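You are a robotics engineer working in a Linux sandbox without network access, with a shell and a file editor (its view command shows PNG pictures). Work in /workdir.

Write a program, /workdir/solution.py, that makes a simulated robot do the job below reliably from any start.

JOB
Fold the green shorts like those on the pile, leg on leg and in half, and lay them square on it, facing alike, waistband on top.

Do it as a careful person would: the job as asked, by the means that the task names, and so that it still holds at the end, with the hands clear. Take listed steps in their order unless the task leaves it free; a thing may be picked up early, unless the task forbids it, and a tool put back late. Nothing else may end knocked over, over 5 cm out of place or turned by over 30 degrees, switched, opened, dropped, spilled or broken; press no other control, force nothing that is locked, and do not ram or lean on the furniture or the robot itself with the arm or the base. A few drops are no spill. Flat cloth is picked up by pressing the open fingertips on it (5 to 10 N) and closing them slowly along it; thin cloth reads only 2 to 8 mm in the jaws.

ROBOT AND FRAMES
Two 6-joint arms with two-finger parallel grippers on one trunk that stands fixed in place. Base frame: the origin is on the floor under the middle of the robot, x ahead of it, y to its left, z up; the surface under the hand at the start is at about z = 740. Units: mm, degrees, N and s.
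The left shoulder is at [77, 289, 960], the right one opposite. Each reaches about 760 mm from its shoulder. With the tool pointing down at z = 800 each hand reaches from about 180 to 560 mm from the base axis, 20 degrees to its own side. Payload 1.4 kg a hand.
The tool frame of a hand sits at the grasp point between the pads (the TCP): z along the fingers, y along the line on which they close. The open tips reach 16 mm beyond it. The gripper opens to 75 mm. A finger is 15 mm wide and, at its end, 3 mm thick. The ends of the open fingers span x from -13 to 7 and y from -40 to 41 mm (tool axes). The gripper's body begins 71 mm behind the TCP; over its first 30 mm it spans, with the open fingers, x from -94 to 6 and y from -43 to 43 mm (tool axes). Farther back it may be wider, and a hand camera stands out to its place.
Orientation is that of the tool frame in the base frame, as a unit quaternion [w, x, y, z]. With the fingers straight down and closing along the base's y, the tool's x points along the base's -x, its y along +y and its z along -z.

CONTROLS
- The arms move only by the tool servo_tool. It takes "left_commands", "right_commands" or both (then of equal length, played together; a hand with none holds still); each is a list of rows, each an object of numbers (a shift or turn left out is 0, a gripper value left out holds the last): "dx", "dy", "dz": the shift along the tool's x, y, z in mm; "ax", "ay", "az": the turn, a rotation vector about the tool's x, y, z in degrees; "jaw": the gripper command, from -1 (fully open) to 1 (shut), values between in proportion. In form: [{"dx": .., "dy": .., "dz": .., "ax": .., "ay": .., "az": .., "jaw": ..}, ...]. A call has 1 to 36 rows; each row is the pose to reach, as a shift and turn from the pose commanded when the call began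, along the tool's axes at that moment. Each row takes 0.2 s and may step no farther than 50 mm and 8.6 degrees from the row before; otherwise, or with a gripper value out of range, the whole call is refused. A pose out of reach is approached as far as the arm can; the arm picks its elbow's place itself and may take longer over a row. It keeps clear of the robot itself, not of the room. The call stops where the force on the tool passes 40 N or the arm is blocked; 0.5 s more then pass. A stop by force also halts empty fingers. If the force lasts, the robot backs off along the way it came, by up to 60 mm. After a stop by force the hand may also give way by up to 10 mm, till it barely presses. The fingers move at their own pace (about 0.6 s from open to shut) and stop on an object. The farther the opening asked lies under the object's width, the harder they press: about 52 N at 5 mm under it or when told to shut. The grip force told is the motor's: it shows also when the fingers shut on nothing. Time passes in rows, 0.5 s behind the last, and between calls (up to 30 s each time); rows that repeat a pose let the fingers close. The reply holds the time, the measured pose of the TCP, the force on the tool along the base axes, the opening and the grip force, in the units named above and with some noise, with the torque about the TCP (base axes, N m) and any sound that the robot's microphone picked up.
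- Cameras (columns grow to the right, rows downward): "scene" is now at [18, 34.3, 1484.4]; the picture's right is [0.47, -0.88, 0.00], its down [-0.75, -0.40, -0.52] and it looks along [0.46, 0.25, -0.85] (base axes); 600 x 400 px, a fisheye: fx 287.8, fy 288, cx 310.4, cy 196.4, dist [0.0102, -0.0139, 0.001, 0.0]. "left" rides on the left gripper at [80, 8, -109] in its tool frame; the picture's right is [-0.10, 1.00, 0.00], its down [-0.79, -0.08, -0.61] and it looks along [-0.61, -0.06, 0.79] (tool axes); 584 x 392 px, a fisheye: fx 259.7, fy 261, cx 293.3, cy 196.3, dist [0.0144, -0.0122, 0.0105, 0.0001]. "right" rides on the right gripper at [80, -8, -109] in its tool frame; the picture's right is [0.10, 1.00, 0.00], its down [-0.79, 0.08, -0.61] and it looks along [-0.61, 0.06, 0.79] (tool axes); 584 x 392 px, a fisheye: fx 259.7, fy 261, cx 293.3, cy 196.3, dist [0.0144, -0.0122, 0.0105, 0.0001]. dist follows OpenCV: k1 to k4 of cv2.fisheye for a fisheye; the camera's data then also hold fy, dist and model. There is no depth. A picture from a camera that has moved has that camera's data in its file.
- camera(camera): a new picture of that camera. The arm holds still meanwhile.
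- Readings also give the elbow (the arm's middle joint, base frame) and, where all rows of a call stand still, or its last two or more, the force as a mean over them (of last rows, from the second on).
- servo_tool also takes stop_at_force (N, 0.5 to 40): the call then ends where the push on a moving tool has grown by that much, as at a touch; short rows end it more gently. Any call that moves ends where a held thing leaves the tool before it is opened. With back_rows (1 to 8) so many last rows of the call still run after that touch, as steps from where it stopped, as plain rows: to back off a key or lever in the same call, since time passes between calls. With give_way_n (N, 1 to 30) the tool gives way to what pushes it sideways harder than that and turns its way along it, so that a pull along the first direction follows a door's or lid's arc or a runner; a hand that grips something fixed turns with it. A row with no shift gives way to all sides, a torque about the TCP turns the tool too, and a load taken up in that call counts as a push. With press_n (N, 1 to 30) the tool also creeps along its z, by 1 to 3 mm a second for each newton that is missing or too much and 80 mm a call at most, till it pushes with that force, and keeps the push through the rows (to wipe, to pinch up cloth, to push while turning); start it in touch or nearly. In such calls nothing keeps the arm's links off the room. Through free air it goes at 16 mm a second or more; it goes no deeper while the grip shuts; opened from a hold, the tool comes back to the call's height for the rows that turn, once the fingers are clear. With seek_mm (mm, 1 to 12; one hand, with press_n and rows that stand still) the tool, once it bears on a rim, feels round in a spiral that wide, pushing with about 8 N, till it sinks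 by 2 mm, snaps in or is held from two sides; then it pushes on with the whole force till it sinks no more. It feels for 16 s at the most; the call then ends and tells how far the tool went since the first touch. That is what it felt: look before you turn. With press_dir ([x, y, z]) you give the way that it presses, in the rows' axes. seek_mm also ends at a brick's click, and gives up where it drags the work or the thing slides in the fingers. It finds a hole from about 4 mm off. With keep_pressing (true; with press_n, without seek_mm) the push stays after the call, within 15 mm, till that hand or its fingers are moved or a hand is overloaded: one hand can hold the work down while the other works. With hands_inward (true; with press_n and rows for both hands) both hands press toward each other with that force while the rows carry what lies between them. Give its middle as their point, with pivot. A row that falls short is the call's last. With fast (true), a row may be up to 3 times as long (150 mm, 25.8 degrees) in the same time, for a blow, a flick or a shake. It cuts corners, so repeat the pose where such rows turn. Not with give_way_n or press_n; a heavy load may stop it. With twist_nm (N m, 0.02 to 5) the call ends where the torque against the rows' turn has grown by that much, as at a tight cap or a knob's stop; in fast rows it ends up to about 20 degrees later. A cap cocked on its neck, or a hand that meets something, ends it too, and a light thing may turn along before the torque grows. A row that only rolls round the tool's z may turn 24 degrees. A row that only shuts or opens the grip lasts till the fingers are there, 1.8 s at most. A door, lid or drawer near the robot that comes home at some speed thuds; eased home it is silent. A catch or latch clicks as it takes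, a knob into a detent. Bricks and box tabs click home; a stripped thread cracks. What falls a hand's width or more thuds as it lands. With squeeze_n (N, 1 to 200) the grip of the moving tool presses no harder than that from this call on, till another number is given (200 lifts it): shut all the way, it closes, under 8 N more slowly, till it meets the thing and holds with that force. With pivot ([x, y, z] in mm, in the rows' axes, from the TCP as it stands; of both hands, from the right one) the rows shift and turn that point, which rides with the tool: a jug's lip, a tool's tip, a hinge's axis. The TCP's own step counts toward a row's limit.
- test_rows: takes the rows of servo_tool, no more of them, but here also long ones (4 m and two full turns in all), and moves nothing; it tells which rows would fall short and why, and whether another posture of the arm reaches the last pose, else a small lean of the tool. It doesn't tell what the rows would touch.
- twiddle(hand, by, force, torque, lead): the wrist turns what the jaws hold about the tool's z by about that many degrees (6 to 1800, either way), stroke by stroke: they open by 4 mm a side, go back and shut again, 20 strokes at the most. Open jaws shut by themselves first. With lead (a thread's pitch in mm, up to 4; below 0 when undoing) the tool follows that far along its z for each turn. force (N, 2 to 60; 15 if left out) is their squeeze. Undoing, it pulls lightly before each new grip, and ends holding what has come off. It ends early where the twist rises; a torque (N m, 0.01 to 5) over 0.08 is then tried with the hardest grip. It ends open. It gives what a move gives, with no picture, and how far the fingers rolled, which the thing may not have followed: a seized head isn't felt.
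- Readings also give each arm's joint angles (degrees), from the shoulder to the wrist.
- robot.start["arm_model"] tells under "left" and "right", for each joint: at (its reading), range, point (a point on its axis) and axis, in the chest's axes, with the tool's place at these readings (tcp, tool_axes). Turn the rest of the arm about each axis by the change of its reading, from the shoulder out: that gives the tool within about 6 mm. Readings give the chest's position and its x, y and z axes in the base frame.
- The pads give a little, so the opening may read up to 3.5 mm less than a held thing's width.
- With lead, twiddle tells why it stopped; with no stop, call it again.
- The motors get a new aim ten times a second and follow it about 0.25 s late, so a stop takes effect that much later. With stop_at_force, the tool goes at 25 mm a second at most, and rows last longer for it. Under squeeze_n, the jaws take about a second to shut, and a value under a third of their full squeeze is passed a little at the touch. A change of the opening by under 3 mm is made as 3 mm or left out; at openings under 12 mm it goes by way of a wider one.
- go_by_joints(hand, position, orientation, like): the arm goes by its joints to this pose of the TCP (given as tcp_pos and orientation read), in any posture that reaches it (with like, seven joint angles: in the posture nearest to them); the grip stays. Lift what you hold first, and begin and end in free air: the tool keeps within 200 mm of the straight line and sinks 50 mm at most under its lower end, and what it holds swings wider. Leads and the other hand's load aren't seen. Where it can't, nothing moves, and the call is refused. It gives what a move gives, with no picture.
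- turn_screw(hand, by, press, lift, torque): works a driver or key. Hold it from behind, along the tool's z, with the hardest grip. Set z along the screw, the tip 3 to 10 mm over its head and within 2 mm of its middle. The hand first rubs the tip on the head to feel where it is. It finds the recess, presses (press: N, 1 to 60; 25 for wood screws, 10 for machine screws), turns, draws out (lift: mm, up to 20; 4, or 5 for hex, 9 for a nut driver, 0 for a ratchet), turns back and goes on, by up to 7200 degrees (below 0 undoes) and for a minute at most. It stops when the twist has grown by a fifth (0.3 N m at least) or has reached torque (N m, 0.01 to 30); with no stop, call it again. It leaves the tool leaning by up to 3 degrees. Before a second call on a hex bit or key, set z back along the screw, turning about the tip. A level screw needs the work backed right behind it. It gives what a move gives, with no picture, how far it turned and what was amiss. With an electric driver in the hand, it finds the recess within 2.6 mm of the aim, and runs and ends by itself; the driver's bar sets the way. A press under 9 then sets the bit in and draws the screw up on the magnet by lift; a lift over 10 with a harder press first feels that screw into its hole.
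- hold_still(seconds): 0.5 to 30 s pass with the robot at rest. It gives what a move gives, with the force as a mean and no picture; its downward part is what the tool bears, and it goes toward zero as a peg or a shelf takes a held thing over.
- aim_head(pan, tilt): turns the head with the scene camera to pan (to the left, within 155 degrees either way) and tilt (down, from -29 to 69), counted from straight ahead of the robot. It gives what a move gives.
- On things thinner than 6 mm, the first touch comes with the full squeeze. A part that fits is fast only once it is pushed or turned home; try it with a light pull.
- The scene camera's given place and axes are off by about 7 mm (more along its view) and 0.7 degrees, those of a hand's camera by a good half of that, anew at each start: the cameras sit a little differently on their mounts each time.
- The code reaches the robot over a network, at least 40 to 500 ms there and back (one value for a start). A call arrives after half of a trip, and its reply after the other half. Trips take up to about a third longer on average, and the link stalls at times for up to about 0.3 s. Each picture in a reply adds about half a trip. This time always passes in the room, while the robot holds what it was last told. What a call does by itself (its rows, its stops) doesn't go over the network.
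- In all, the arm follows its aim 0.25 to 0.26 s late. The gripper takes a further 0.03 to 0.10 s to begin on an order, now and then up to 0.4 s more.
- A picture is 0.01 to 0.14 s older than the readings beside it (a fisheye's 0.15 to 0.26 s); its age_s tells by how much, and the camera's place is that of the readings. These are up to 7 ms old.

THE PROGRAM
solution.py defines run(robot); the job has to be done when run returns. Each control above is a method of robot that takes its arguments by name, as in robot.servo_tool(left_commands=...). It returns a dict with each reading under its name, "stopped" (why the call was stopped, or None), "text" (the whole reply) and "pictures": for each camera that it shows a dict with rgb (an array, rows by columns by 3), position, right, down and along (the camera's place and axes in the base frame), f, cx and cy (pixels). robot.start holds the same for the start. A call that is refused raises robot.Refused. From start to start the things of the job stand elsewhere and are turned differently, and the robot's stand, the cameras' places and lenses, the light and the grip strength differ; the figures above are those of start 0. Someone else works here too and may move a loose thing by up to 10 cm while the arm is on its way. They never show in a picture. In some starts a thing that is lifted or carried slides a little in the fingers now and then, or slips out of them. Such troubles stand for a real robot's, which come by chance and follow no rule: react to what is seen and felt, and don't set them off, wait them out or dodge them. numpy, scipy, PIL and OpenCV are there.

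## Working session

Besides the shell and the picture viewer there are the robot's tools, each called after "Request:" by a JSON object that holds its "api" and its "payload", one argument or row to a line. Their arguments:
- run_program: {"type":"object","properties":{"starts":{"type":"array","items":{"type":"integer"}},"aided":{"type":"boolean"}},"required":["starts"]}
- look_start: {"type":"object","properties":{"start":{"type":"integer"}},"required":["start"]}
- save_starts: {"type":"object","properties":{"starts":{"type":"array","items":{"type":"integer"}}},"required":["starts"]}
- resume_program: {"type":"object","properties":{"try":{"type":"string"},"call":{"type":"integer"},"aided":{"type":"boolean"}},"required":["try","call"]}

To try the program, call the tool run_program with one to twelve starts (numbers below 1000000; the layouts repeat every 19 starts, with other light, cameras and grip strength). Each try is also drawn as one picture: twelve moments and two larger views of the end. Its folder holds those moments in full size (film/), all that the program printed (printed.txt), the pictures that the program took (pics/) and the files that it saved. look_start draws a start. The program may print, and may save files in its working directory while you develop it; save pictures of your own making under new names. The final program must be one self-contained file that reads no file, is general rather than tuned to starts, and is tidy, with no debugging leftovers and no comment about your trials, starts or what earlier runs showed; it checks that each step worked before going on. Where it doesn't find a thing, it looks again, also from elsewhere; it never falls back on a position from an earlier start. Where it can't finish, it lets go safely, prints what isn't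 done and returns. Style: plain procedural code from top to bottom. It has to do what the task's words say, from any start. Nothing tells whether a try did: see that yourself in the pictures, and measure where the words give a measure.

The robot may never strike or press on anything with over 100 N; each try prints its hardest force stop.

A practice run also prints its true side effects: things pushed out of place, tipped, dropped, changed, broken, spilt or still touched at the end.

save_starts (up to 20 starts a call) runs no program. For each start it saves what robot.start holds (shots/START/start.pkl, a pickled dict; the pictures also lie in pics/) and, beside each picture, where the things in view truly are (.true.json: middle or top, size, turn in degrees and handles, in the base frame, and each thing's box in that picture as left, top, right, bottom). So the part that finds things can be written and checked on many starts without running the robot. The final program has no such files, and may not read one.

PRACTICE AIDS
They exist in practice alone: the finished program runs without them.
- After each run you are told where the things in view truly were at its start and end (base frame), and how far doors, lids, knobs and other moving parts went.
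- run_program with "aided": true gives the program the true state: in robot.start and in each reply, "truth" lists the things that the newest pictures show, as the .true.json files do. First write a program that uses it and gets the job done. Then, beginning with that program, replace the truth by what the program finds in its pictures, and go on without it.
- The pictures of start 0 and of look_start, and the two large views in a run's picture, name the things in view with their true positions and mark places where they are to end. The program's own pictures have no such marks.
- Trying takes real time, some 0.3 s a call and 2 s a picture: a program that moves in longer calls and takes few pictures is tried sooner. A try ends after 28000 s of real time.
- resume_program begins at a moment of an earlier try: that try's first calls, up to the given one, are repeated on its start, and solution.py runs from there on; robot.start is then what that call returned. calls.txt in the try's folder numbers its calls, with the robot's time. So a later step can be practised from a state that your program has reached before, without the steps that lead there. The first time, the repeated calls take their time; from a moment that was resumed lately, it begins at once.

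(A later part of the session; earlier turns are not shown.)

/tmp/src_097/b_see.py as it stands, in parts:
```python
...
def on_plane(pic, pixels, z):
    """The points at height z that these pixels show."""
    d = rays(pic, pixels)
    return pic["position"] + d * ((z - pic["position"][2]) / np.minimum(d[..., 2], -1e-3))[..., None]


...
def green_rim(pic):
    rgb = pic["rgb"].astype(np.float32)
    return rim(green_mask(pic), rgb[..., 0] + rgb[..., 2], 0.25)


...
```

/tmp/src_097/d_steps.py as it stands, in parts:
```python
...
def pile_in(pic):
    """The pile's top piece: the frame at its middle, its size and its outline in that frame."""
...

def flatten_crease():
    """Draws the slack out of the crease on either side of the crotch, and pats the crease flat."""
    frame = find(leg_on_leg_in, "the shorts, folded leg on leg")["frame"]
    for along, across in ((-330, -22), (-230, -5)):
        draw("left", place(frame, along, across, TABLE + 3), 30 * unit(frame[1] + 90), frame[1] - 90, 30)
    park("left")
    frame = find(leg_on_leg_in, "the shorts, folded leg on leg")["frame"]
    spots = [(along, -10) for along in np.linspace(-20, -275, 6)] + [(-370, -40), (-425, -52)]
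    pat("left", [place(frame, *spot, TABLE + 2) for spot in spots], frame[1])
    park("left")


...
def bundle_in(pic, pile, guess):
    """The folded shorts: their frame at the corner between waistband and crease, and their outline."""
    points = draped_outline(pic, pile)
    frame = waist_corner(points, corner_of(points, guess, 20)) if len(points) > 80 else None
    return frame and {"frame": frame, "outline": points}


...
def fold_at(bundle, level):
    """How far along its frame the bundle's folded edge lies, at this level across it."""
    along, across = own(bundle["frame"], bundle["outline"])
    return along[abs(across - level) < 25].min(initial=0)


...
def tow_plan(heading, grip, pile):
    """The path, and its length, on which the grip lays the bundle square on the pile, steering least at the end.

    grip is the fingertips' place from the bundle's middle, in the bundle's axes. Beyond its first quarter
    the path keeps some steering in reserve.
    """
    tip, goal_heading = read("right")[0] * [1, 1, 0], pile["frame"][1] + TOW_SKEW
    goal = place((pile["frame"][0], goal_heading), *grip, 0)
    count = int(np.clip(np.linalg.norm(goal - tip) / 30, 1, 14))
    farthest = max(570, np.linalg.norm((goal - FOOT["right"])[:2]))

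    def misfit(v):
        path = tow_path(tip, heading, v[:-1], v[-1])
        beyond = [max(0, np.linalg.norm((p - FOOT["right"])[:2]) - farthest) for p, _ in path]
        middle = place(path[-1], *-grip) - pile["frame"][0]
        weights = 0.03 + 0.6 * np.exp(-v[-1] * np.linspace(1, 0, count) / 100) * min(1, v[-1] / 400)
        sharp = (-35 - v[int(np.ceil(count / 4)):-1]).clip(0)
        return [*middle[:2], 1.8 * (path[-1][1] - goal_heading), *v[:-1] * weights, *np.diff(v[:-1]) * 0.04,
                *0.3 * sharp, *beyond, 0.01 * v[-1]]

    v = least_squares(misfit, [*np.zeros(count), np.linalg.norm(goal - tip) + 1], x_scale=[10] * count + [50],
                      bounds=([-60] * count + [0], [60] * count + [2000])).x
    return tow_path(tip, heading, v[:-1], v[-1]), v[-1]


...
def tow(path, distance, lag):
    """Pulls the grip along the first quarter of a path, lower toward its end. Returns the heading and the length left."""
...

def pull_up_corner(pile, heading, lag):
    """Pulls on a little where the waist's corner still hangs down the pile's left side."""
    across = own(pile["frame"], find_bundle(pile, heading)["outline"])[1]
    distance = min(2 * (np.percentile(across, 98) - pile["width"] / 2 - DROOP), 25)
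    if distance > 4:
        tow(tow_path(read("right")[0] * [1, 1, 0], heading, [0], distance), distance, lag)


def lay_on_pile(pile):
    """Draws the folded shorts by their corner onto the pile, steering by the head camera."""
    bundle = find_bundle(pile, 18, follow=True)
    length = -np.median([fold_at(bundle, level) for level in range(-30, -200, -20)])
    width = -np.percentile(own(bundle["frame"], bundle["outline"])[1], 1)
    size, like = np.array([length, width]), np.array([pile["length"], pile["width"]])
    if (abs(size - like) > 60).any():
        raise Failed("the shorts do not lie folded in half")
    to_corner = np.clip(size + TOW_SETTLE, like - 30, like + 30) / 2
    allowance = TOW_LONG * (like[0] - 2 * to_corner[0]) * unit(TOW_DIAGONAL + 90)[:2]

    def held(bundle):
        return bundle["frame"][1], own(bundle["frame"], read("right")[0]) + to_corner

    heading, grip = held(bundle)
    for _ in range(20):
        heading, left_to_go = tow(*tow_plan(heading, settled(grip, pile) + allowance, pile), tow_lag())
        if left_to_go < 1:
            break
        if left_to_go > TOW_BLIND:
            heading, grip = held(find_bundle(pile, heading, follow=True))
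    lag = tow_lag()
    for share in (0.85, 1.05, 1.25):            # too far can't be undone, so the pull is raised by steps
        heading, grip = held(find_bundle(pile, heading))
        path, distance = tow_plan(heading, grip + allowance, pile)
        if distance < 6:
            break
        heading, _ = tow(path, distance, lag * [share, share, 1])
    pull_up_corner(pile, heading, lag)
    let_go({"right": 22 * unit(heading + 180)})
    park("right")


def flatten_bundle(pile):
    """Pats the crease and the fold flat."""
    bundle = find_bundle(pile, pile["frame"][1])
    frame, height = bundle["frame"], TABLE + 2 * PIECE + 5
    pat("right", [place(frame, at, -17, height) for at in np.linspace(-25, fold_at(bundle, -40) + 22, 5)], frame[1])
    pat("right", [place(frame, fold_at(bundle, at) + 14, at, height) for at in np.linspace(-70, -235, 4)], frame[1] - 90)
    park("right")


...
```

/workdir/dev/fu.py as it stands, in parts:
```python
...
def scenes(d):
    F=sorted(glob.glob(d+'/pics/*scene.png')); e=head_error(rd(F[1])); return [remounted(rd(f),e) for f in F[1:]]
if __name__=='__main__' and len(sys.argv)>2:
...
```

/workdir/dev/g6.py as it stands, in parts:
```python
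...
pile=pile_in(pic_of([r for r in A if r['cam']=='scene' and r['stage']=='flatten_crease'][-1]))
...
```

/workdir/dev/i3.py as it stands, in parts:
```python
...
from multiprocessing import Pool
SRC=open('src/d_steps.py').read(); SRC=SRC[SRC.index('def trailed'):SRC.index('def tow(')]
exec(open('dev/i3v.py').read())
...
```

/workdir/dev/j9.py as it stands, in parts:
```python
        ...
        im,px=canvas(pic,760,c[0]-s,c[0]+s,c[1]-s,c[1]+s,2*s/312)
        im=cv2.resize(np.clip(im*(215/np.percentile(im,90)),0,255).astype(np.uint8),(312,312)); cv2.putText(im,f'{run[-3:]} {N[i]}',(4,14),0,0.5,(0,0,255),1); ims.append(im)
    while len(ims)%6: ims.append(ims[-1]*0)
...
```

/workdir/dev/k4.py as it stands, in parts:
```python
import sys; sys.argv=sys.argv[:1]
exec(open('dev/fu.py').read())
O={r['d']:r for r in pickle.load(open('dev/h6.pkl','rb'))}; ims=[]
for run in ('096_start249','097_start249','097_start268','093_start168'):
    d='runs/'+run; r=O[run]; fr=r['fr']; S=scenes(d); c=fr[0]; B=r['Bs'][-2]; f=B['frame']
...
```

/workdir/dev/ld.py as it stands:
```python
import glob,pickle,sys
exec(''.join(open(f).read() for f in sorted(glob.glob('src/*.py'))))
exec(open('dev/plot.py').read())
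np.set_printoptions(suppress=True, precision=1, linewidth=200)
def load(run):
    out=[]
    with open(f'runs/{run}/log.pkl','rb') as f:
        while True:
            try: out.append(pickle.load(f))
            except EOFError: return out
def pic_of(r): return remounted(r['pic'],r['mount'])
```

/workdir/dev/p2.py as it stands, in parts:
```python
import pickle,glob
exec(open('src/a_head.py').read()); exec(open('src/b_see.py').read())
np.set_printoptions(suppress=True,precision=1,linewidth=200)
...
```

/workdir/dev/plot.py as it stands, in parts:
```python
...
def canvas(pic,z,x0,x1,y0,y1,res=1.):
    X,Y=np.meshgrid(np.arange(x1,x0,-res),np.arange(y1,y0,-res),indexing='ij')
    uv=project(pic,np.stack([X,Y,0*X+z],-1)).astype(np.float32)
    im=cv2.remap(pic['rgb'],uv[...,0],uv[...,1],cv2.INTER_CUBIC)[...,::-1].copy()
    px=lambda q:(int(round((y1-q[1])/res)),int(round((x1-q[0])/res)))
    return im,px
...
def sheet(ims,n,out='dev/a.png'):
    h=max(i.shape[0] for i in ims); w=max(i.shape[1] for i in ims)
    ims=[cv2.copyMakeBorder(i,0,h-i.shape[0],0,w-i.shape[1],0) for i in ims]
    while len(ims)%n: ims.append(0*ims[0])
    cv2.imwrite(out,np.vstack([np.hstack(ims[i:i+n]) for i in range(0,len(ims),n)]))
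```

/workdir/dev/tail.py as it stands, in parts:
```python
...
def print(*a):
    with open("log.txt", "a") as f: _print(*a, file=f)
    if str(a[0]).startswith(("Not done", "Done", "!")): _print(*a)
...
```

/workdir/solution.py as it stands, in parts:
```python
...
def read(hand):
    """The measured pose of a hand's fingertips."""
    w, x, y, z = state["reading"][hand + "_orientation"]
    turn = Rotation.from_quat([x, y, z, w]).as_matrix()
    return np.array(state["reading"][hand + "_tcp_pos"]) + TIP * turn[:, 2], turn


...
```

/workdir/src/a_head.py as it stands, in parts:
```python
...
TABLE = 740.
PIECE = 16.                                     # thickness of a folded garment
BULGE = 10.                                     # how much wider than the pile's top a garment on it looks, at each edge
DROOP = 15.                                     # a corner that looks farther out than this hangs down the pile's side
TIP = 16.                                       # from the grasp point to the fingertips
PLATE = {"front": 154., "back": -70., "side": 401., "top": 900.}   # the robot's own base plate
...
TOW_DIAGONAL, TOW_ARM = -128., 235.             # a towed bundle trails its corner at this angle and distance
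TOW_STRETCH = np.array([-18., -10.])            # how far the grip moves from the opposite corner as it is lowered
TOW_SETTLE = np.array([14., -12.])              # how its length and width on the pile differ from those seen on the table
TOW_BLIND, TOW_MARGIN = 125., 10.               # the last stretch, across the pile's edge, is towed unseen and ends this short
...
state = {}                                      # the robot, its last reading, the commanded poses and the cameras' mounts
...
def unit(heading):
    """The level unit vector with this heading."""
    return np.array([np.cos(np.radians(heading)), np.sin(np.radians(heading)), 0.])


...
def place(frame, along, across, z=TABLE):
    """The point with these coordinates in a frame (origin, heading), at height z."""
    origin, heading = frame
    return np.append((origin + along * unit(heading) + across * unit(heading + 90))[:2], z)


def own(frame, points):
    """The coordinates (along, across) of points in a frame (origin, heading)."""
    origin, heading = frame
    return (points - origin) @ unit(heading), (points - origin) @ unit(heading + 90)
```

View /workdir/dev/a.png

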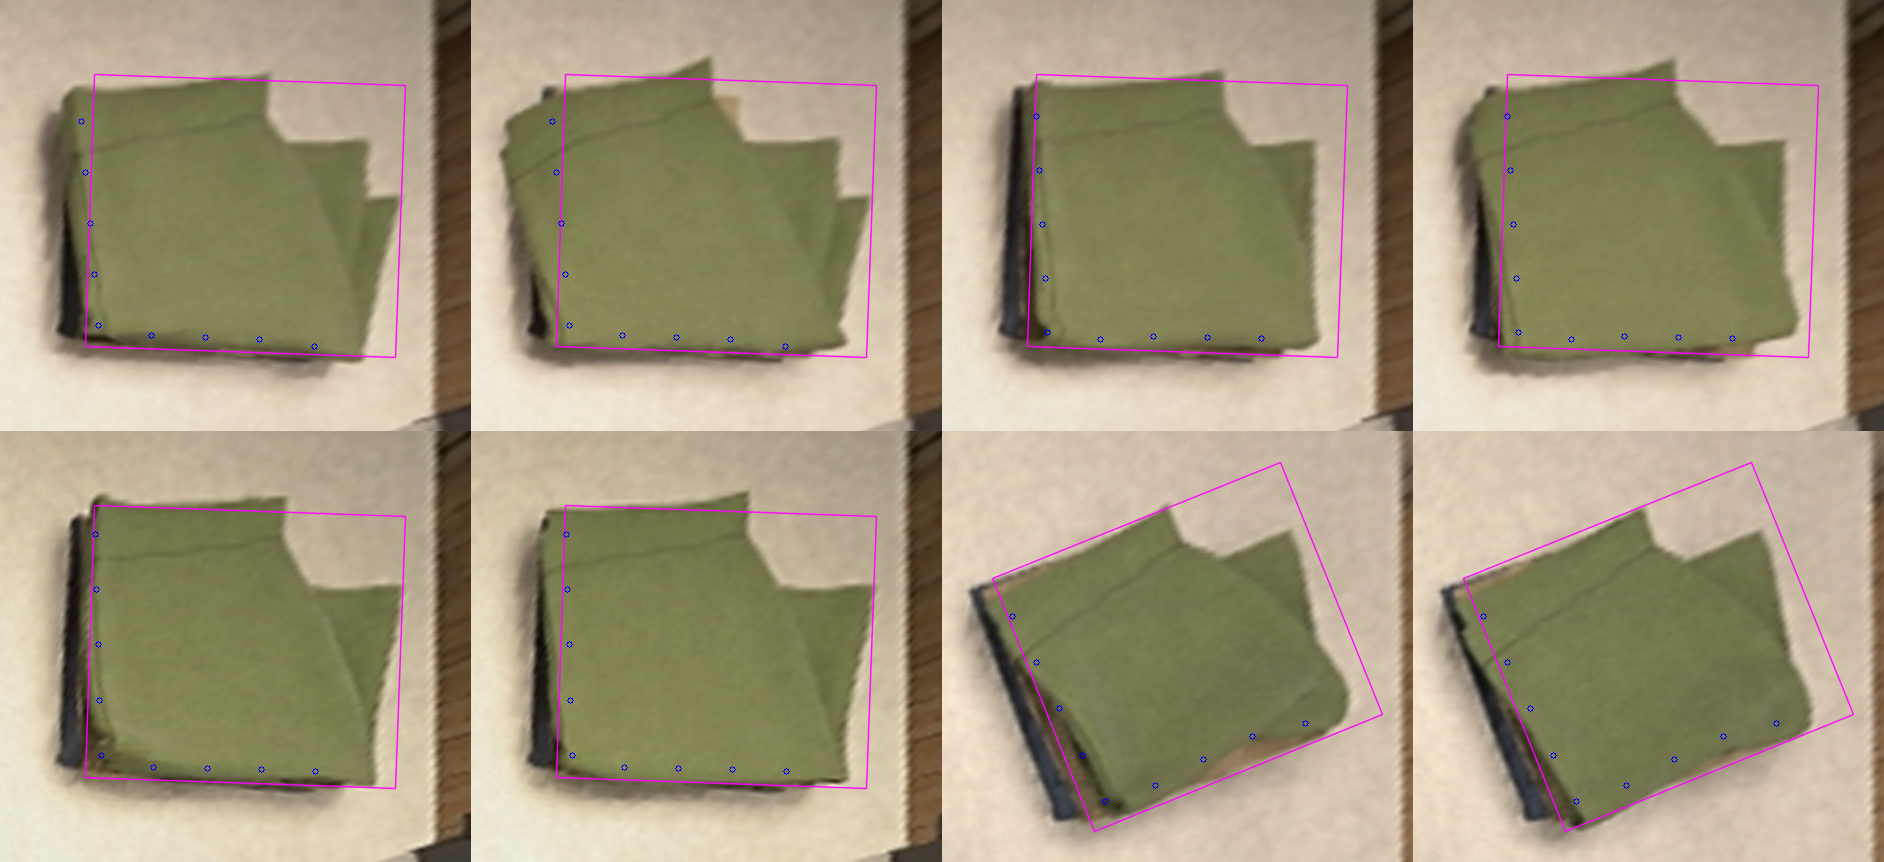

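```bash
cd /workdir; python3 - <<'E'
def sub(f,a,b):
    s=open(f).read(); assert s.count(a)==1,(a,s.count(a)); open(f,'w').write(s.replace(a,b))
h,d='src/a_head.py','src/d_steps.py'
sub(h,"DROOP = 15.                                     # a corner that looks farther out than this hangs down the pile's side\n",
      "OVERHANG = 12.                                  # how far beyond the pile's side the waist's corner may look\n")
sub(h,"np.array([14., -12.])","np.array([13., -14.])")
s=open(d).read(); i,j=s.index("def pull_up_corner"),s.index("def lay_on_pile"); open(d,'w').write(s[:i]+s[j:])
sub(d,"    pull_up_corner(pile, heading, lag)\n","")
sub(d,"""    grip is the fingertips' place from the bundle's middle, in the bundle's axes. Beyond its first quarter
    the path keeps some steering in reserve.
""","""    grip is the fingertips' place from the bundle's middle, in the bundle's axes.
""")
sub(d,"""        sharp = (-35 - v[int(np.ceil(count / 4)):-1]).clip(0)
        return [*middle[:2], 1.8 * (path[-1][1] - goal_heading), *v[:-1] * weights, *np.diff(v[:-1]) * 0.04,
                *0.3 * sharp, *beyond, 0.01 * v[-1]]
""","""        return [*middle[:2], 1.8 * (path[-1][1] - goal_heading), *v[:-1] * weights, *np.diff(v[:-1]) * 0.04, *beyond, 0.01 * v[-1]]
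""")
sub(d,"""    for share in (0.85, 1.05, 1.25):            # too far can't be undone, so the pull is raised by steps
        heading, grip = held(find_bundle(pile, heading))
        path, distance = tow_plan(heading, grip + allowance, pile)
        if distance < 6:
            break
        heading, _ = tow(path, distance, lag * [share, share, 1])
""","""    for share in (0.85, 1.05, 1.25):            # too far can't be undone, so the pulls are short and raised by steps
        bundle = find_bundle(pile, heading)
        heading, grip = held(bundle)
        short = (pile["frame"][0] - place((read("right")[0], heading), *-grip)) @ unit(heading + TOW_DIAGONAL)
        overhang = np.percentile(own(pile["frame"], bundle["outline"])[1], 98) - pile["width"] / 2
        step = min(max(short, overhang - OVERHANG), 20)
        if step < 5:
            break
        path, distance = tow_plan(heading, grip + allowance + (step - short) * unit(TOW_DIAGONAL)[:2], pile)
        heading, _ = tow(path, distance, lag * [share, share, 1])
""")
sub(d,'''    """Pats the crease and the fold flat."""
    bundle = find_bundle(pile, pile["frame"][1])
    frame, height = bundle["frame"], TABLE + 2 * PIECE + 5
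    pat("right", [place(frame, at, -17, height) for at in np.linspace(-25, fold_at(bundle, -40) + 22, 5)], frame[1])
    pat("right", [place(frame, fold_at(bundle, at) + 14, at, height) for at in np.linspace(-70, -235, 4)], frame[1] - 90)
''','''    """Pats the crease and the fold flat, only where the pile bears them."""
    bundle = find_bundle(pile, pile["frame"][1])
    frame, inside = bundle["frame"], np.array([pile["length"] / 2, pile["width"] / 2 - 12])

    def spot(along, across):
        return place(pile["frame"], *np.clip(own(pile["frame"], place(frame, along, across)), -inside, inside), TABLE + 2 * PIECE + 5)

    pat("right", [spot(at, -17) for at in np.linspace(-25, fold_at(bundle, -40) + 22, 5)], frame[1])
    pat("right", [spot(fold_at(bundle, at) + 14, at) for at in np.linspace(-70, -235, 4)], frame[1] - 90)
''')
E
python3 dev/build.py final; python3 dev/g6.py; cat > dev/k5.py <<'E'
exec(open('dev/ld.py').read())
O={r['d']:r for r in pickle.load(open('dev/h6.pkl','rb'))}
def find_bundle(pile,h): return r['Bs'][-2]
def pat(hand,spots,yaw): print(np.array(own(r['pile']['frame'],np.array(spots))).round().astype(int).tolist(),spots[0].round(),round(yaw))
def park(h): pass
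for k in ('096_start249','097_start272','097_start266'): r=O[k]; flatten_bundle(r['pile'])
E
python3 dev/k5.py; python3 -m pyflakes solution.py 2>&1 | head; awk '{print length}' solution.py | sort -n | tail -1; cp -r src /tmp/src_098
```

```text
  plan 23.4 [-130.  -74.] ()
tow 719 [ 327. -851.    0.] 29.0 left 513
  plan 23.3 [-130.  -74.] ()
tow 719 [ 327. -851.    0.] 29.0 left 513
  plan 45.1 [-128.  -74.] ()
tow 511 [ 329. -850.    0.] 29.0 left 365
  plan 45.4 [-128.  -72.] ()
tow 384 [ 327. -848.    0.] 28.2 left 288
  plan 37.1 [-133.  -78.] ()
tow 303 [ 324. -855.    0.] 27.1 left 202
  plan 29.6 [-140.  -86.] ()
tow 218 [ 320. -863.    0.] 26.1 left 145
  plan 25.6 [-138.  -86.] ()
tow 168 [ 319. -860.    0.] 24.1 left 126
  plan 27.4 [-152. -100.] ()
tow 27 [ 338. -892.    0.] 21.6 left 0
let go {'right': array([-19.5, -10.3,   0. ])}
[[90, 38, -14, -66, -119], [138, 138, 138, 138, 138]] [ 503. -514.  777.] 5
[[-127, -128, -128, -133], [88, 33, -23, -79]] [ 285. -558.  777.] -85
[[109, 51, -6, -64, -121], [126, 127, 128, 129, 129]] [ 535. -487.  777.] -15
[[-132, -136, -136, -136], [77, 22, -33, -88]] [ 289. -477.  777.] -105
[[107, 53, -1, -56, -110], [138, 138, 138, 137, 135]] [ 477. -426.  777.] 14
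[[-119, -121, -123, -125], [82, 27, -28, -83]] [ 267. -528.  777.] -76
python3.13: No module named pyflakes
138
```

```bash
cd /workdir; cat > dev/k6.py <<'E'
exec(open('dev/ld.py').read())
s=open('src/d_steps.py').read(); s=s[s.index('def lay_on_pile'):s.index('def flatten_bundle')]
s=s.replace("        if step < 5:","        print('   short',round(short),'overhang',round(overhang),'step',round(step),'tip',read('right')[0].round())\n        if step < 5:").replace('range(20)','range(0)')
exec(s)
def tow_lag(): return np.zeros(3)
def let_go(x): pass
def park(x): pass
def look(c): return pic_of(cur[0])
for run in ('093_start168','093_start163','093_start157'):
    A=load(run); L=[r for r in A if r['cam']=='scene' and r['stage']=='lay_on_pile']
    pile=pile_in(pic_of([r for r in A if r['cam']=='scene' and r['stage']=='flatten_crease'][-1]))
    k=max(i for i in range(len(L)-1) if L[i+1]['n']-L[i]['n']>2); it=iter([L[0],*L[k+1:]]); cur=[None]
    def find_bundle(pile,guess,follow=False):
        cur[0]=next(it,cur[0]); state['reading']=cur[0]['reading']; return bundle_in(pic_of(cur[0]),pile,guess if follow else pile['frame'][1]+3)
    def tow(path,distance,lag):
        print('   pull',round(distance),np.round(own((read('right')[0],pile['frame'][1]-128),path[-1][0])),len(path)); return path[-1][1],0
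    print(run); lay_on_pile(pile)
E
python3 dev/k6.py
```

```text
093_start168
   short 22 overhang 28 step 20 tip [ 370. -706.  799.]
   pull 20 [20.  4.] 1
   short 11 overhang 19 step 11 tip [ 365. -720.  799.]
   pull 16 [12. 11.] 1
   short 11 overhang 19 step 11 tip [ 365. -720.  799.]
   pull 16 [12. 11.] 1
093_start163
   short 20 overhang 14 step 20 tip [ 339. -742.  807.]
   pull 20 [19. -7.] 1
   short 0 overhang 1 step 0 tip [ 330. -759.  808.]
093_start157
   short 13 overhang 18 step 13 tip [ 307. -596.  804.]
   pull 13 [13.  1.] 1
   short 0 overhang 11 step 0 tip [ 296. -605.  804.]
```

Request:
{"api": "run_program", "payload": {
  "starts": [249,277,278,279,280,281,282,283,284,287,291]
}}

```text
start 249: the program ran to its end; ended at 262 s after 138 calls; force stops 0; side effects: none; picture: runs/098_start249/film.png
truly, at the start (base frame, mm): green shorts middle [458.0, 16.0, 743.0], its own corners (two of the hem, then the upper outer ends) [[170.0, 288.0, 746.0], [277.0, -337.0, 746.0], [729.0, -139.0, 747.0], [663.0, 248.0, 751.0]], the middle of its top edge [697.0, 56.0, 742.0], 100% lying open
truly, at the end (base frame, mm): green shorts middle [392.0, -625.0, 781.0], its own corners (two of the hem, then the upper outer ends) [[464.0, -802.0, 784.0], [427.0, -814.0, 773.0], [544.0, -683.0, 799.0], [549.0, -664.0, 775.0]], the middle of its top edge [546.0, -492.0, 789.0], 34% lying open; folded beige shorts middle [407.0, -654.0, 764.0], turned -92.0 degrees; folded blue shorts middle [399.0, -652.0, 748.0], turned -95.0 degrees
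truly, parts that move: radio volume knob turns from 0 (shut) to 270 (open) degrees: 0 at the start, 0 to 0 on the way, 0 at the end; radio tuning knob turns from 0 (shut) to 270 (open) degrees: 0 at the start, 0 to 0 on the way, 0 at the end
Done: the shorts lie folded on the pile.

start 277: the program ran to its end; ended at 299 s after 137 calls; force stops 0; side effects: none; picture: runs/098_start277/film.png
truly, at the start (base frame, mm): green shorts middle [472.0, 43.0, 743.0], its own corners (two of the hem, then the upper outer ends) [[278.0, 389.0, 746.0], [195.0, -240.0, 746.0], [686.0, -185.0, 747.0], [736.0, 205.0, 751.0]], the middle of its top edge [712.0, 12.0, 742.0], 100% lying open
truly, at the end (base frame, mm): green shorts middle [415.0, -619.0, 781.0], its own corners (two of the hem, then the upper outer ends) [[498.0, -788.0, 784.0], [467.0, -797.0, 770.0], [562.0, -657.0, 809.0], [564.0, -652.0, 774.0]], the middle of its top edge [553.0, -475.0, 778.0], 32% lying open; folded beige shorts middle [433.0, -637.0, 764.0], turned -86.0 degrees; folded blue shorts middle [426.0, -636.0, 748.0], turned -89.0 degrees
truly, parts that move: radio volume knob turns from 0 (shut) to 270 (open) degrees: 0 at the start, 0 to 0 on the way, 0 at the end; radio tuning knob turns from 0 (shut) to 270 (open) degrees: 0 at the start, 0 to 0 on the way, 0 at the end
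Done: the shorts lie folded on the pile.

start 278: the program ran to its end; ended at 258 s after 126 calls; force stops 0; side effects: none; picture: runs/098_start278/film.png
truly, at the start (base frame, mm): green shorts middle [512.0, 118.0, 743.0], its own corners (two of the hem, then the upper outer ends) [[214.0, 379.0, 746.0], [344.0, -241.0, 746.0], [789.0, -27.0, 747.0], [708.0, 357.0, 751.0]], the middle of its top edge [749.0, 167.0, 742.0], 100% lying open
truly, at the end (base frame, mm): green shorts middle [495.0, -498.0, 781.0], its own corners (two of the hem, then the upper outer ends) [[571.0, -677.0, 772.0], [552.0, -672.0, 761.0], [635.0, -529.0, 809.0], [641.0, -532.0, 778.0]], the middle of its top edge [623.0, -347.0, 777.0], 30% lying open
truly, parts that move: radio volume knob turns from 0 (shut) to 270 (open) degrees: 0 at the start, 0 to 0 on the way, 0 at the end; radio tuning knob turns from 0 (shut) to 270 (open) degrees: 0 at the start, 0 to 0 on the way, 0 at the end
Done: the shorts lie folded on the pile.

start 279: the program ran to its end; ended at 257 s after 132 calls; force stops 0; side effects: none; picture: runs/098_start279/film.png
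truly, at the start (base frame, mm): green shorts middle [456.0, 137.0, 743.0], its own corners (two of the hem, then the upper outer ends) [[204.0, 443.0, 746.0], [233.0, -190.0, 746.0], [706.0, -50.0, 747.0], [688.0, 342.0, 751.0]], the middle of its top edge [698.0, 148.0, 742.0], 100% lying open; folded beige shorts middle [364.0, -491.0, 764.0], turned -112.0 degrees; folded blue shorts middle [370.0, -477.0, 748.0], turned -115.0 degrees
truly, at the end (base frame, mm): green shorts middle [540.0, -528.0, 759.0], its own corners (two of the hem, then the upper outer ends) [[564.0, -419.0, 742.0], [590.0, -786.0, 742.0], [684.0, -630.0, 750.0], [688.0, -407.0, 743.0]], the middle of its top edge [652.0, -443.0, 771.0], 43% lying open; folded beige shorts middle [364.0, -491.0, 764.0], turned -112.0 degrees; folded blue shorts middle [370.0, -477.0, 748.0], turned -115.0 degrees
truly, parts that move: radio tuning knob turns from 0 (shut) to 270 (open) degrees: 0 at the start, 0 to 0 on the way, 0 at the end; radio volume knob turns from 0 (shut) to 270 (open) degrees: 0 at the start, 0 to 0 on the way, 0 at the end
Not done: the shorts are not square on the pile: their edges lie [ 155. -152.   70.   53.] mm beyond it (far, near, left, right)

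start 280: the program ran to its end; ended at 272 s after 126 calls; force stops 0; side effects: none; picture: runs/098_start280/film.png
truly, at the start (base frame, mm): green shorts middle [476.0, 132.0, 743.0], its own corners (two of the hem, then the upper outer ends) [[183.0, 398.0, 746.0], [303.0, -225.0, 746.0], [751.0, -17.0, 747.0], [676.0, 368.0, 751.0]], the middle of its top edge [714.0, 177.0, 742.0], 100% lying open
truly, at the end (base frame, mm): green shorts middle [427.0, -518.0, 781.0], its own corners (two of the hem, then the upper outer ends) [[486.0, -695.0, 781.0], [455.0, -702.0, 756.0], [582.0, -573.0, 796.0], [574.0, -560.0, 774.0]], the middle of its top edge [582.0, -382.0, 778.0], 32% lying open; folded beige shorts middle [440.0, -528.0, 764.0], turned -86.0 degrees
truly, parts that move: radio volume knob turns from 0 (shut) to 270 (open) degrees: 0 at the start, 0 to 0 on the way, 0 at the end; radio tuning knob turns from 0 (shut) to 270 (open) degrees: 0 at the start, 0 to 0 on the way, 0 at the end
Done: the shorts lie folded on the pile.

start 281: the program ran to its end; ended at 278 s after 140 calls; force stops 0; side effects: none; picture: runs/098_start281/film.png
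truly, at the start (base frame, mm): green shorts middle [462.0, 3.0, 743.0], its own corners (two of the hem, then the upper outer ends) [[239.0, 331.0, 746.0], [210.0, -302.0, 746.0], [694.0, -206.0, 747.0], [712.0, 186.0, 751.0]], the middle of its top edge [704.0, -8.0, 742.0], 100% lying open; folded beige shorts middle [367.0, -628.0, 764.0], turned -68.0 degrees; folded blue shorts middle [352.0, -617.0, 748.0], turned -71.0 degrees
truly, at the end (base frame, mm): green shorts middle [343.0, -619.0, 780.0], its own corners (two of the hem, then the upper outer ends) [[481.0, -727.0, 798.0], [467.0, -738.0, 774.0], [505.0, -623.0, 794.0], [502.0, -588.0, 777.0]], the middle of its top edge [436.0, -449.0, 784.0], 32% lying open; folded beige shorts middle [367.0, -628.0, 764.0], turned -68.0 degrees; folded blue shorts middle [352.0, -617.0, 748.0], turned -71.0 degrees
truly, parts that move: radio volume knob turns from 0 (shut) to 270 (open) degrees: 0 at the start, 0 to 0 on the way, 0 at the end; radio tuning knob turns from 0 (shut) to 270 (open) degrees: 0 at the start, 0 to 0 on the way, 0 at the end
Done: the shorts lie folded on the pile.

start 282: the program ran to its end; ended at 283 s after 144 calls; force stops 0; side effects: none; picture: runs/098_start282/film.png
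truly, at the start (base frame, mm): green shorts middle [473.0, -1.0, 743.0], its own corners (two of the hem, then the upper outer ends) [[229.0, 311.0, 746.0], [242.0, -323.0, 746.0], [719.0, -194.0, 747.0], [710.0, 198.0, 751.0]], the middle of its top edge [715.0, 4.0, 742.0], 100% lying open
truly, at the end (base frame, mm): green shorts middle [405.0, -621.0, 767.0], its own corners (two of the hem, then the upper outer ends) [[368.0, -455.0, 742.0], [449.0, -910.0, 741.0], [551.0, -820.0, 742.0], [574.0, -447.0, 754.0]], the middle of its top edge [573.0, -629.0, 772.0], 58% lying open; folded beige shorts middle [425.0, -628.0, 764.0], turned -68.0 degrees; folded blue shorts middle [410.0, -617.0, 748.0], turned -71.0 degrees
truly, parts that move: radio volume knob turns from 0 (shut) to 270 (open) degrees: 0 at the start, 0 to 0 on the way, 0 at the end; radio tuning knob turns from 0 (shut) to 270 (open) degrees: 0 at the start, 0 to 0 on the way, 0 at the end
Not done: the shorts are not square on the pile: their edges lie [ 41.  71. 139.  41.] mm beyond it (far, near, left, right)

start 283: the program ran to its end; ended at 246 s after 128 calls; force stops 0; side effects: none; picture: runs/098_start283/film.png
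truly, at the start (base frame, mm): green shorts middle [439.0, 90.0, 743.0], its own corners (two of the hem, then the upper outer ends) [[184.0, 393.0, 746.0], [219.0, -240.0, 746.0], [691.0, -95.0, 747.0], [669.0, 298.0, 751.0]], the middle of its top edge [681.0, 103.0, 742.0], 100% lying open
truly, at the end (base frame, mm): green shorts middle [431.0, -462.0, 781.0], its own corners (two of the hem, then the upper outer ends) [[493.0, -637.0, 786.0], [443.0, -655.0, 770.0], [587.0, -510.0, 799.0], [581.0, -516.0, 772.0]], the middle of its top edge [588.0, -336.0, 774.0], 33% lying open; folded beige shorts middle [440.0, -484.0, 764.0], turned -93.0 degrees
truly, parts that move: radio volume knob turns from 0 (shut) to 270 (open) degrees: 0 at the start, 0 to 0 on the way, 0 at the end; radio tuning knob turns from 0 (shut) to 270 (open) degrees: 0 at the start, 0 to 0 on the way, 0 at the end
Done: the shorts lie folded on the pile.

start 284: the program ran to its end; ended at 251 s after 125 calls; force stops 0; side effects: none; picture: runs/098_start284/film.png
truly, at the start (base frame, mm): green shorts middle [469.0, 27.0, 743.0], its own corners (two of the hem, then the upper outer ends) [[280.0, 375.0, 746.0], [188.0, -252.0, 746.0], [679.0, -204.0, 747.0], [736.0, 185.0, 751.0]], the middle of its top edge [708.0, -8.0, 742.0], 100% lying open
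truly, at the end (base frame, mm): green shorts middle [321.0, -528.0, 781.0], its own corners (two of the hem, then the upper outer ends) [[405.0, -692.0, 777.0], [367.0, -700.0, 773.0], [484.0, -559.0, 797.0], [472.0, -582.0, 778.0]], the middle of its top edge [467.0, -396.0, 772.0], 32% lying open; folded beige shorts middle [337.0, -546.0, 764.0], turned -85.0 degrees; folded blue shorts middle [330.0, -545.0, 748.0], turned -88.0 degrees
truly, parts that move: radio volume knob turns from 0 (shut) to 270 (open) degrees: 0 at the start, 0 to 0 on the way, 0 at the end
Done: the shorts lie folded on the pile.

start 287: the program ran to its end; ended at 262 s after 141 calls; force stops 0; side effects: none; picture: runs/098_start287/film.png
truly, at the start (base frame, mm): green shorts middle [458.0, 16.0, 743.0], its own corners (two of the hem, then the upper outer ends) [[170.0, 288.0, 746.0], [277.0, -337.0, 746.0], [729.0, -139.0, 747.0], [663.0, 248.0, 751.0]], the middle of its top edge [697.0, 56.0, 742.0], 100% lying open
truly, at the end (base frame, mm): green shorts middle [391.0, -625.0, 781.0], its own corners (two of the hem, then the upper outer ends) [[466.0, -799.0, 788.0], [436.0, -810.0, 773.0], [534.0, -675.0, 805.0], [542.0, -663.0, 775.0]], the middle of its top edge [539.0, -489.0, 781.0], 32% lying open; folded beige shorts middle [407.0, -654.0, 764.0], turned -92.0 degrees; folded blue shorts middle [399.0, -652.0, 748.0], turned -95.0 degrees
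truly, parts that move: radio tuning knob turns from 0 (shut) to 270 (open) degrees: 0 at the start, 0 to 0 on the way, 0 at the end; radio volume knob turns from 0 (shut) to 270 (open) degrees: 0 at the start, 0 to 0 on the way, 0 at the end
Done: the shorts lie folded on the pile.

start 291: the program ran to its end; ended at 269 s after 129 calls; force stops 0; side effects: none; picture: runs/098_start291/film.png
truly, at the start (base frame, mm): green shorts middle [460.0, 23.0, 743.0], its own corners (two of the hem, then the upper outer ends) [[205.0, 326.0, 746.0], [240.0, -307.0, 746.0], [712.0, -162.0, 747.0], [690.0, 230.0, 751.0]], the middle of its top edge [702.0, 36.0, 742.0], 100% lying open; folded beige shorts middle [395.0, -586.0, 764.0], turned -104.0 degrees; folded blue shorts middle [394.0, -575.0, 748.0], turned -107.0 degrees
truly, at the end (base frame, mm): green shorts middle [385.0, -569.0, 781.0], its own corners (two of the hem, then the upper outer ends) [[399.0, -763.0, 788.0], [376.0, -762.0, 764.0], [510.0, -661.0, 784.0], [497.0, -580.0, 773.0]], the middle of its top edge [559.0, -475.0, 785.0], 32% lying open; folded beige shorts middle [395.0, -586.0, 764.0], turned -104.0 degrees; folded blue shorts middle [394.0, -575.0, 748.0], turned -107.0 degrees
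truly, parts that move: radio tuning knob turns from 0 (shut) to 270 (open) degrees: 0 at the start, 0 to 0 on the way, 0 at the end; radio volume knob turns from 0 (shut) to 270 (open) degrees: 0 at the start, 0 to 0 on the way, 0 at the end
Done: the shorts lie folded on the pile.
```

```bash
cd /workdir; cat >> dev/ends.txt <<'E'
098_start249 392 -625  464 -802 427 -814 544 -683 549 -664  546 -492
098_start277 415 -619  498 -788 467 -797 562 -657 564 -652  553 -475
098_start278 495 -498  571 -677 552 -672 635 -529 641 -532  623 -347
098_start279 540 -528  564 -419 590 -786 684 -630 688 -407  652 -443
098_start280 427 -518  486 -695 455 -702 582 -573 574 -560  582 -382
098_start281 343 -619  481 -727 467 -738 505 -623 502 -588  436 -449
098_start282 405 -621  368 -455 449 -910 551 -820 574 -447  573 -629
098_start283 431 -462  493 -637 443 -655 587 -510 581 -516  588 -336
098_start284 321 -528  405 -692 367 -700 484 -559 472 -582  467 -396
098_start287 391 -625  466 -799 436 -810 534 -675 542 -663  539 -489
098_start291 385 -569  399 -763 376 -762 510 -661 497 -580  559 -475
E
python3 dev/fu.py 098 4; cp dev/a.png dev/b.png; cat > dev/k7.py <<'E'
import sys; sys.argv=sys.argv[:1]
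exec(open('dev/fu.py').read())
ims=[]
for run in ('098_start279','098_start282'):
    d='runs/'+run; S=scenes(d); F=sorted(glob.glob(d+'/pics/*scene.png'))[1:]; N=[int(os.path.basename(f)[:3]) for f in F]; print(N)
    for i in range(len(S))[:18]:
        pic=S[i]; c=on_plane(pic,green_rim(pic),760).mean(0); s=340
        im,px=canvas(pic,760,c[0]-s,c[0]+s,c[1]-s,c[1]+s,2*s/270)
        im=cv2.resize(np.clip(im*(215/np.percentile(im,90)),0,255).astype(np.uint8),(270,270)); cv2.putText(im,f'{run[-3:]} {N[i]}',(4,14),0,0.5,(0,0,255),1); ims.append(im)
    while len(ims)%7: ims.append(ims[-1]*0)
sheet(ims,7)
E
python3 dev/k7.py
```

```text
098_start249 mid (-16,28) hems (62,-146) (26,-159) waist (138,-24) (142,-5) (133,167) seen a -150..147 c -148..180 edges [3. 6. 8. 1.] size [9. 9.]
098_start277 mid (-17,19) hems (54,-155) (23,-162) waist (127,-29) (130,-24) (131,153) seen a -152..142 c -155..173 edges [-8.  8.  1.  3.] size [-0.  4.]
098_start278 mid (-5,11) hems (52,-175) (34,-168) waist (131,-35) (137,-39) (138,147) seen a -144..146 c -161..161 edges [ -1.  -0. -11.  17.] size [-1.  6.]
098_start279 mid (177,32) hems (158,142) (320,-189) waist (349,-9) (269,199) (249,152) seen a 4..306 c -219..237 edges [ 210. -148.   64.   30.] size [62. 94.]
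098_start280 mid (-12,11) hems (34,-170) (3,-175) waist (139,-55) (131,-41) (152,136) seen a -156..151 c -163..151 edges [ 13.  12. -22.  16.] size [25. -6.]
098_start281 mid (-19,17) hems (69,-134) (52,-139) waist (130,-47) (140,-13) (131,140) seen a -147..141 c -149..169 edges [  1.   3.  -4. -19.] size [  4. -23.]
098_start282 mid (-16,14) hems (12,182) (-83,-270) waist (45,-225) (206,112) (137,-56) seen a -228..193 c -229..306 edges [ 67.  84. 133. 112.] size [151. 245.]
098_start283 mid (-10,21) hems (65,-149) (16,-170) waist (149,-16) (144,-22) (138,158) seen a -148..157 c -157..173 edges [10.  4.  1. 12.] size [14. 12.]
098_start284 mid (-14,19) hems (55,-151) (16,-156) waist (145,-26) (131,-48) (143,138) seen a -147..148 c -142..166 edges [ 6.  3. -6. -2.] size [ 9. -9.]
098_start287 mid (-17,28) hems (64,-143) (34,-155) waist (128,-17) (135,-4) (126,170) seen a -148..139 c -146..182 edges [-4.  4. 11. -4.] size [0. 7.]
098_start291 mid (-14,14) hems (47,-171) (24,-175) waist (130,-45) (98,30) (132,147) seen a -153..135 c -169..164 edges [-7.  9. -9. 17.] size [2. 8.]
[  3.4  19.6 146.4 132.   26.5  -1.5  15.1  16.6] [57.7  7.3 34.7 63.4 64.2 54.1 45.  34.3]
[4, 5, 22, 65, 77, 86, 87, 119, 121, 123, 125, 127, 129, 140, 142, 144, 149, 159]
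[4, 5, 13, 32, 82, 93, 101, 102, 138, 140, 142, 144, 146, 148, 153, 155, 157, 162, 170]
```

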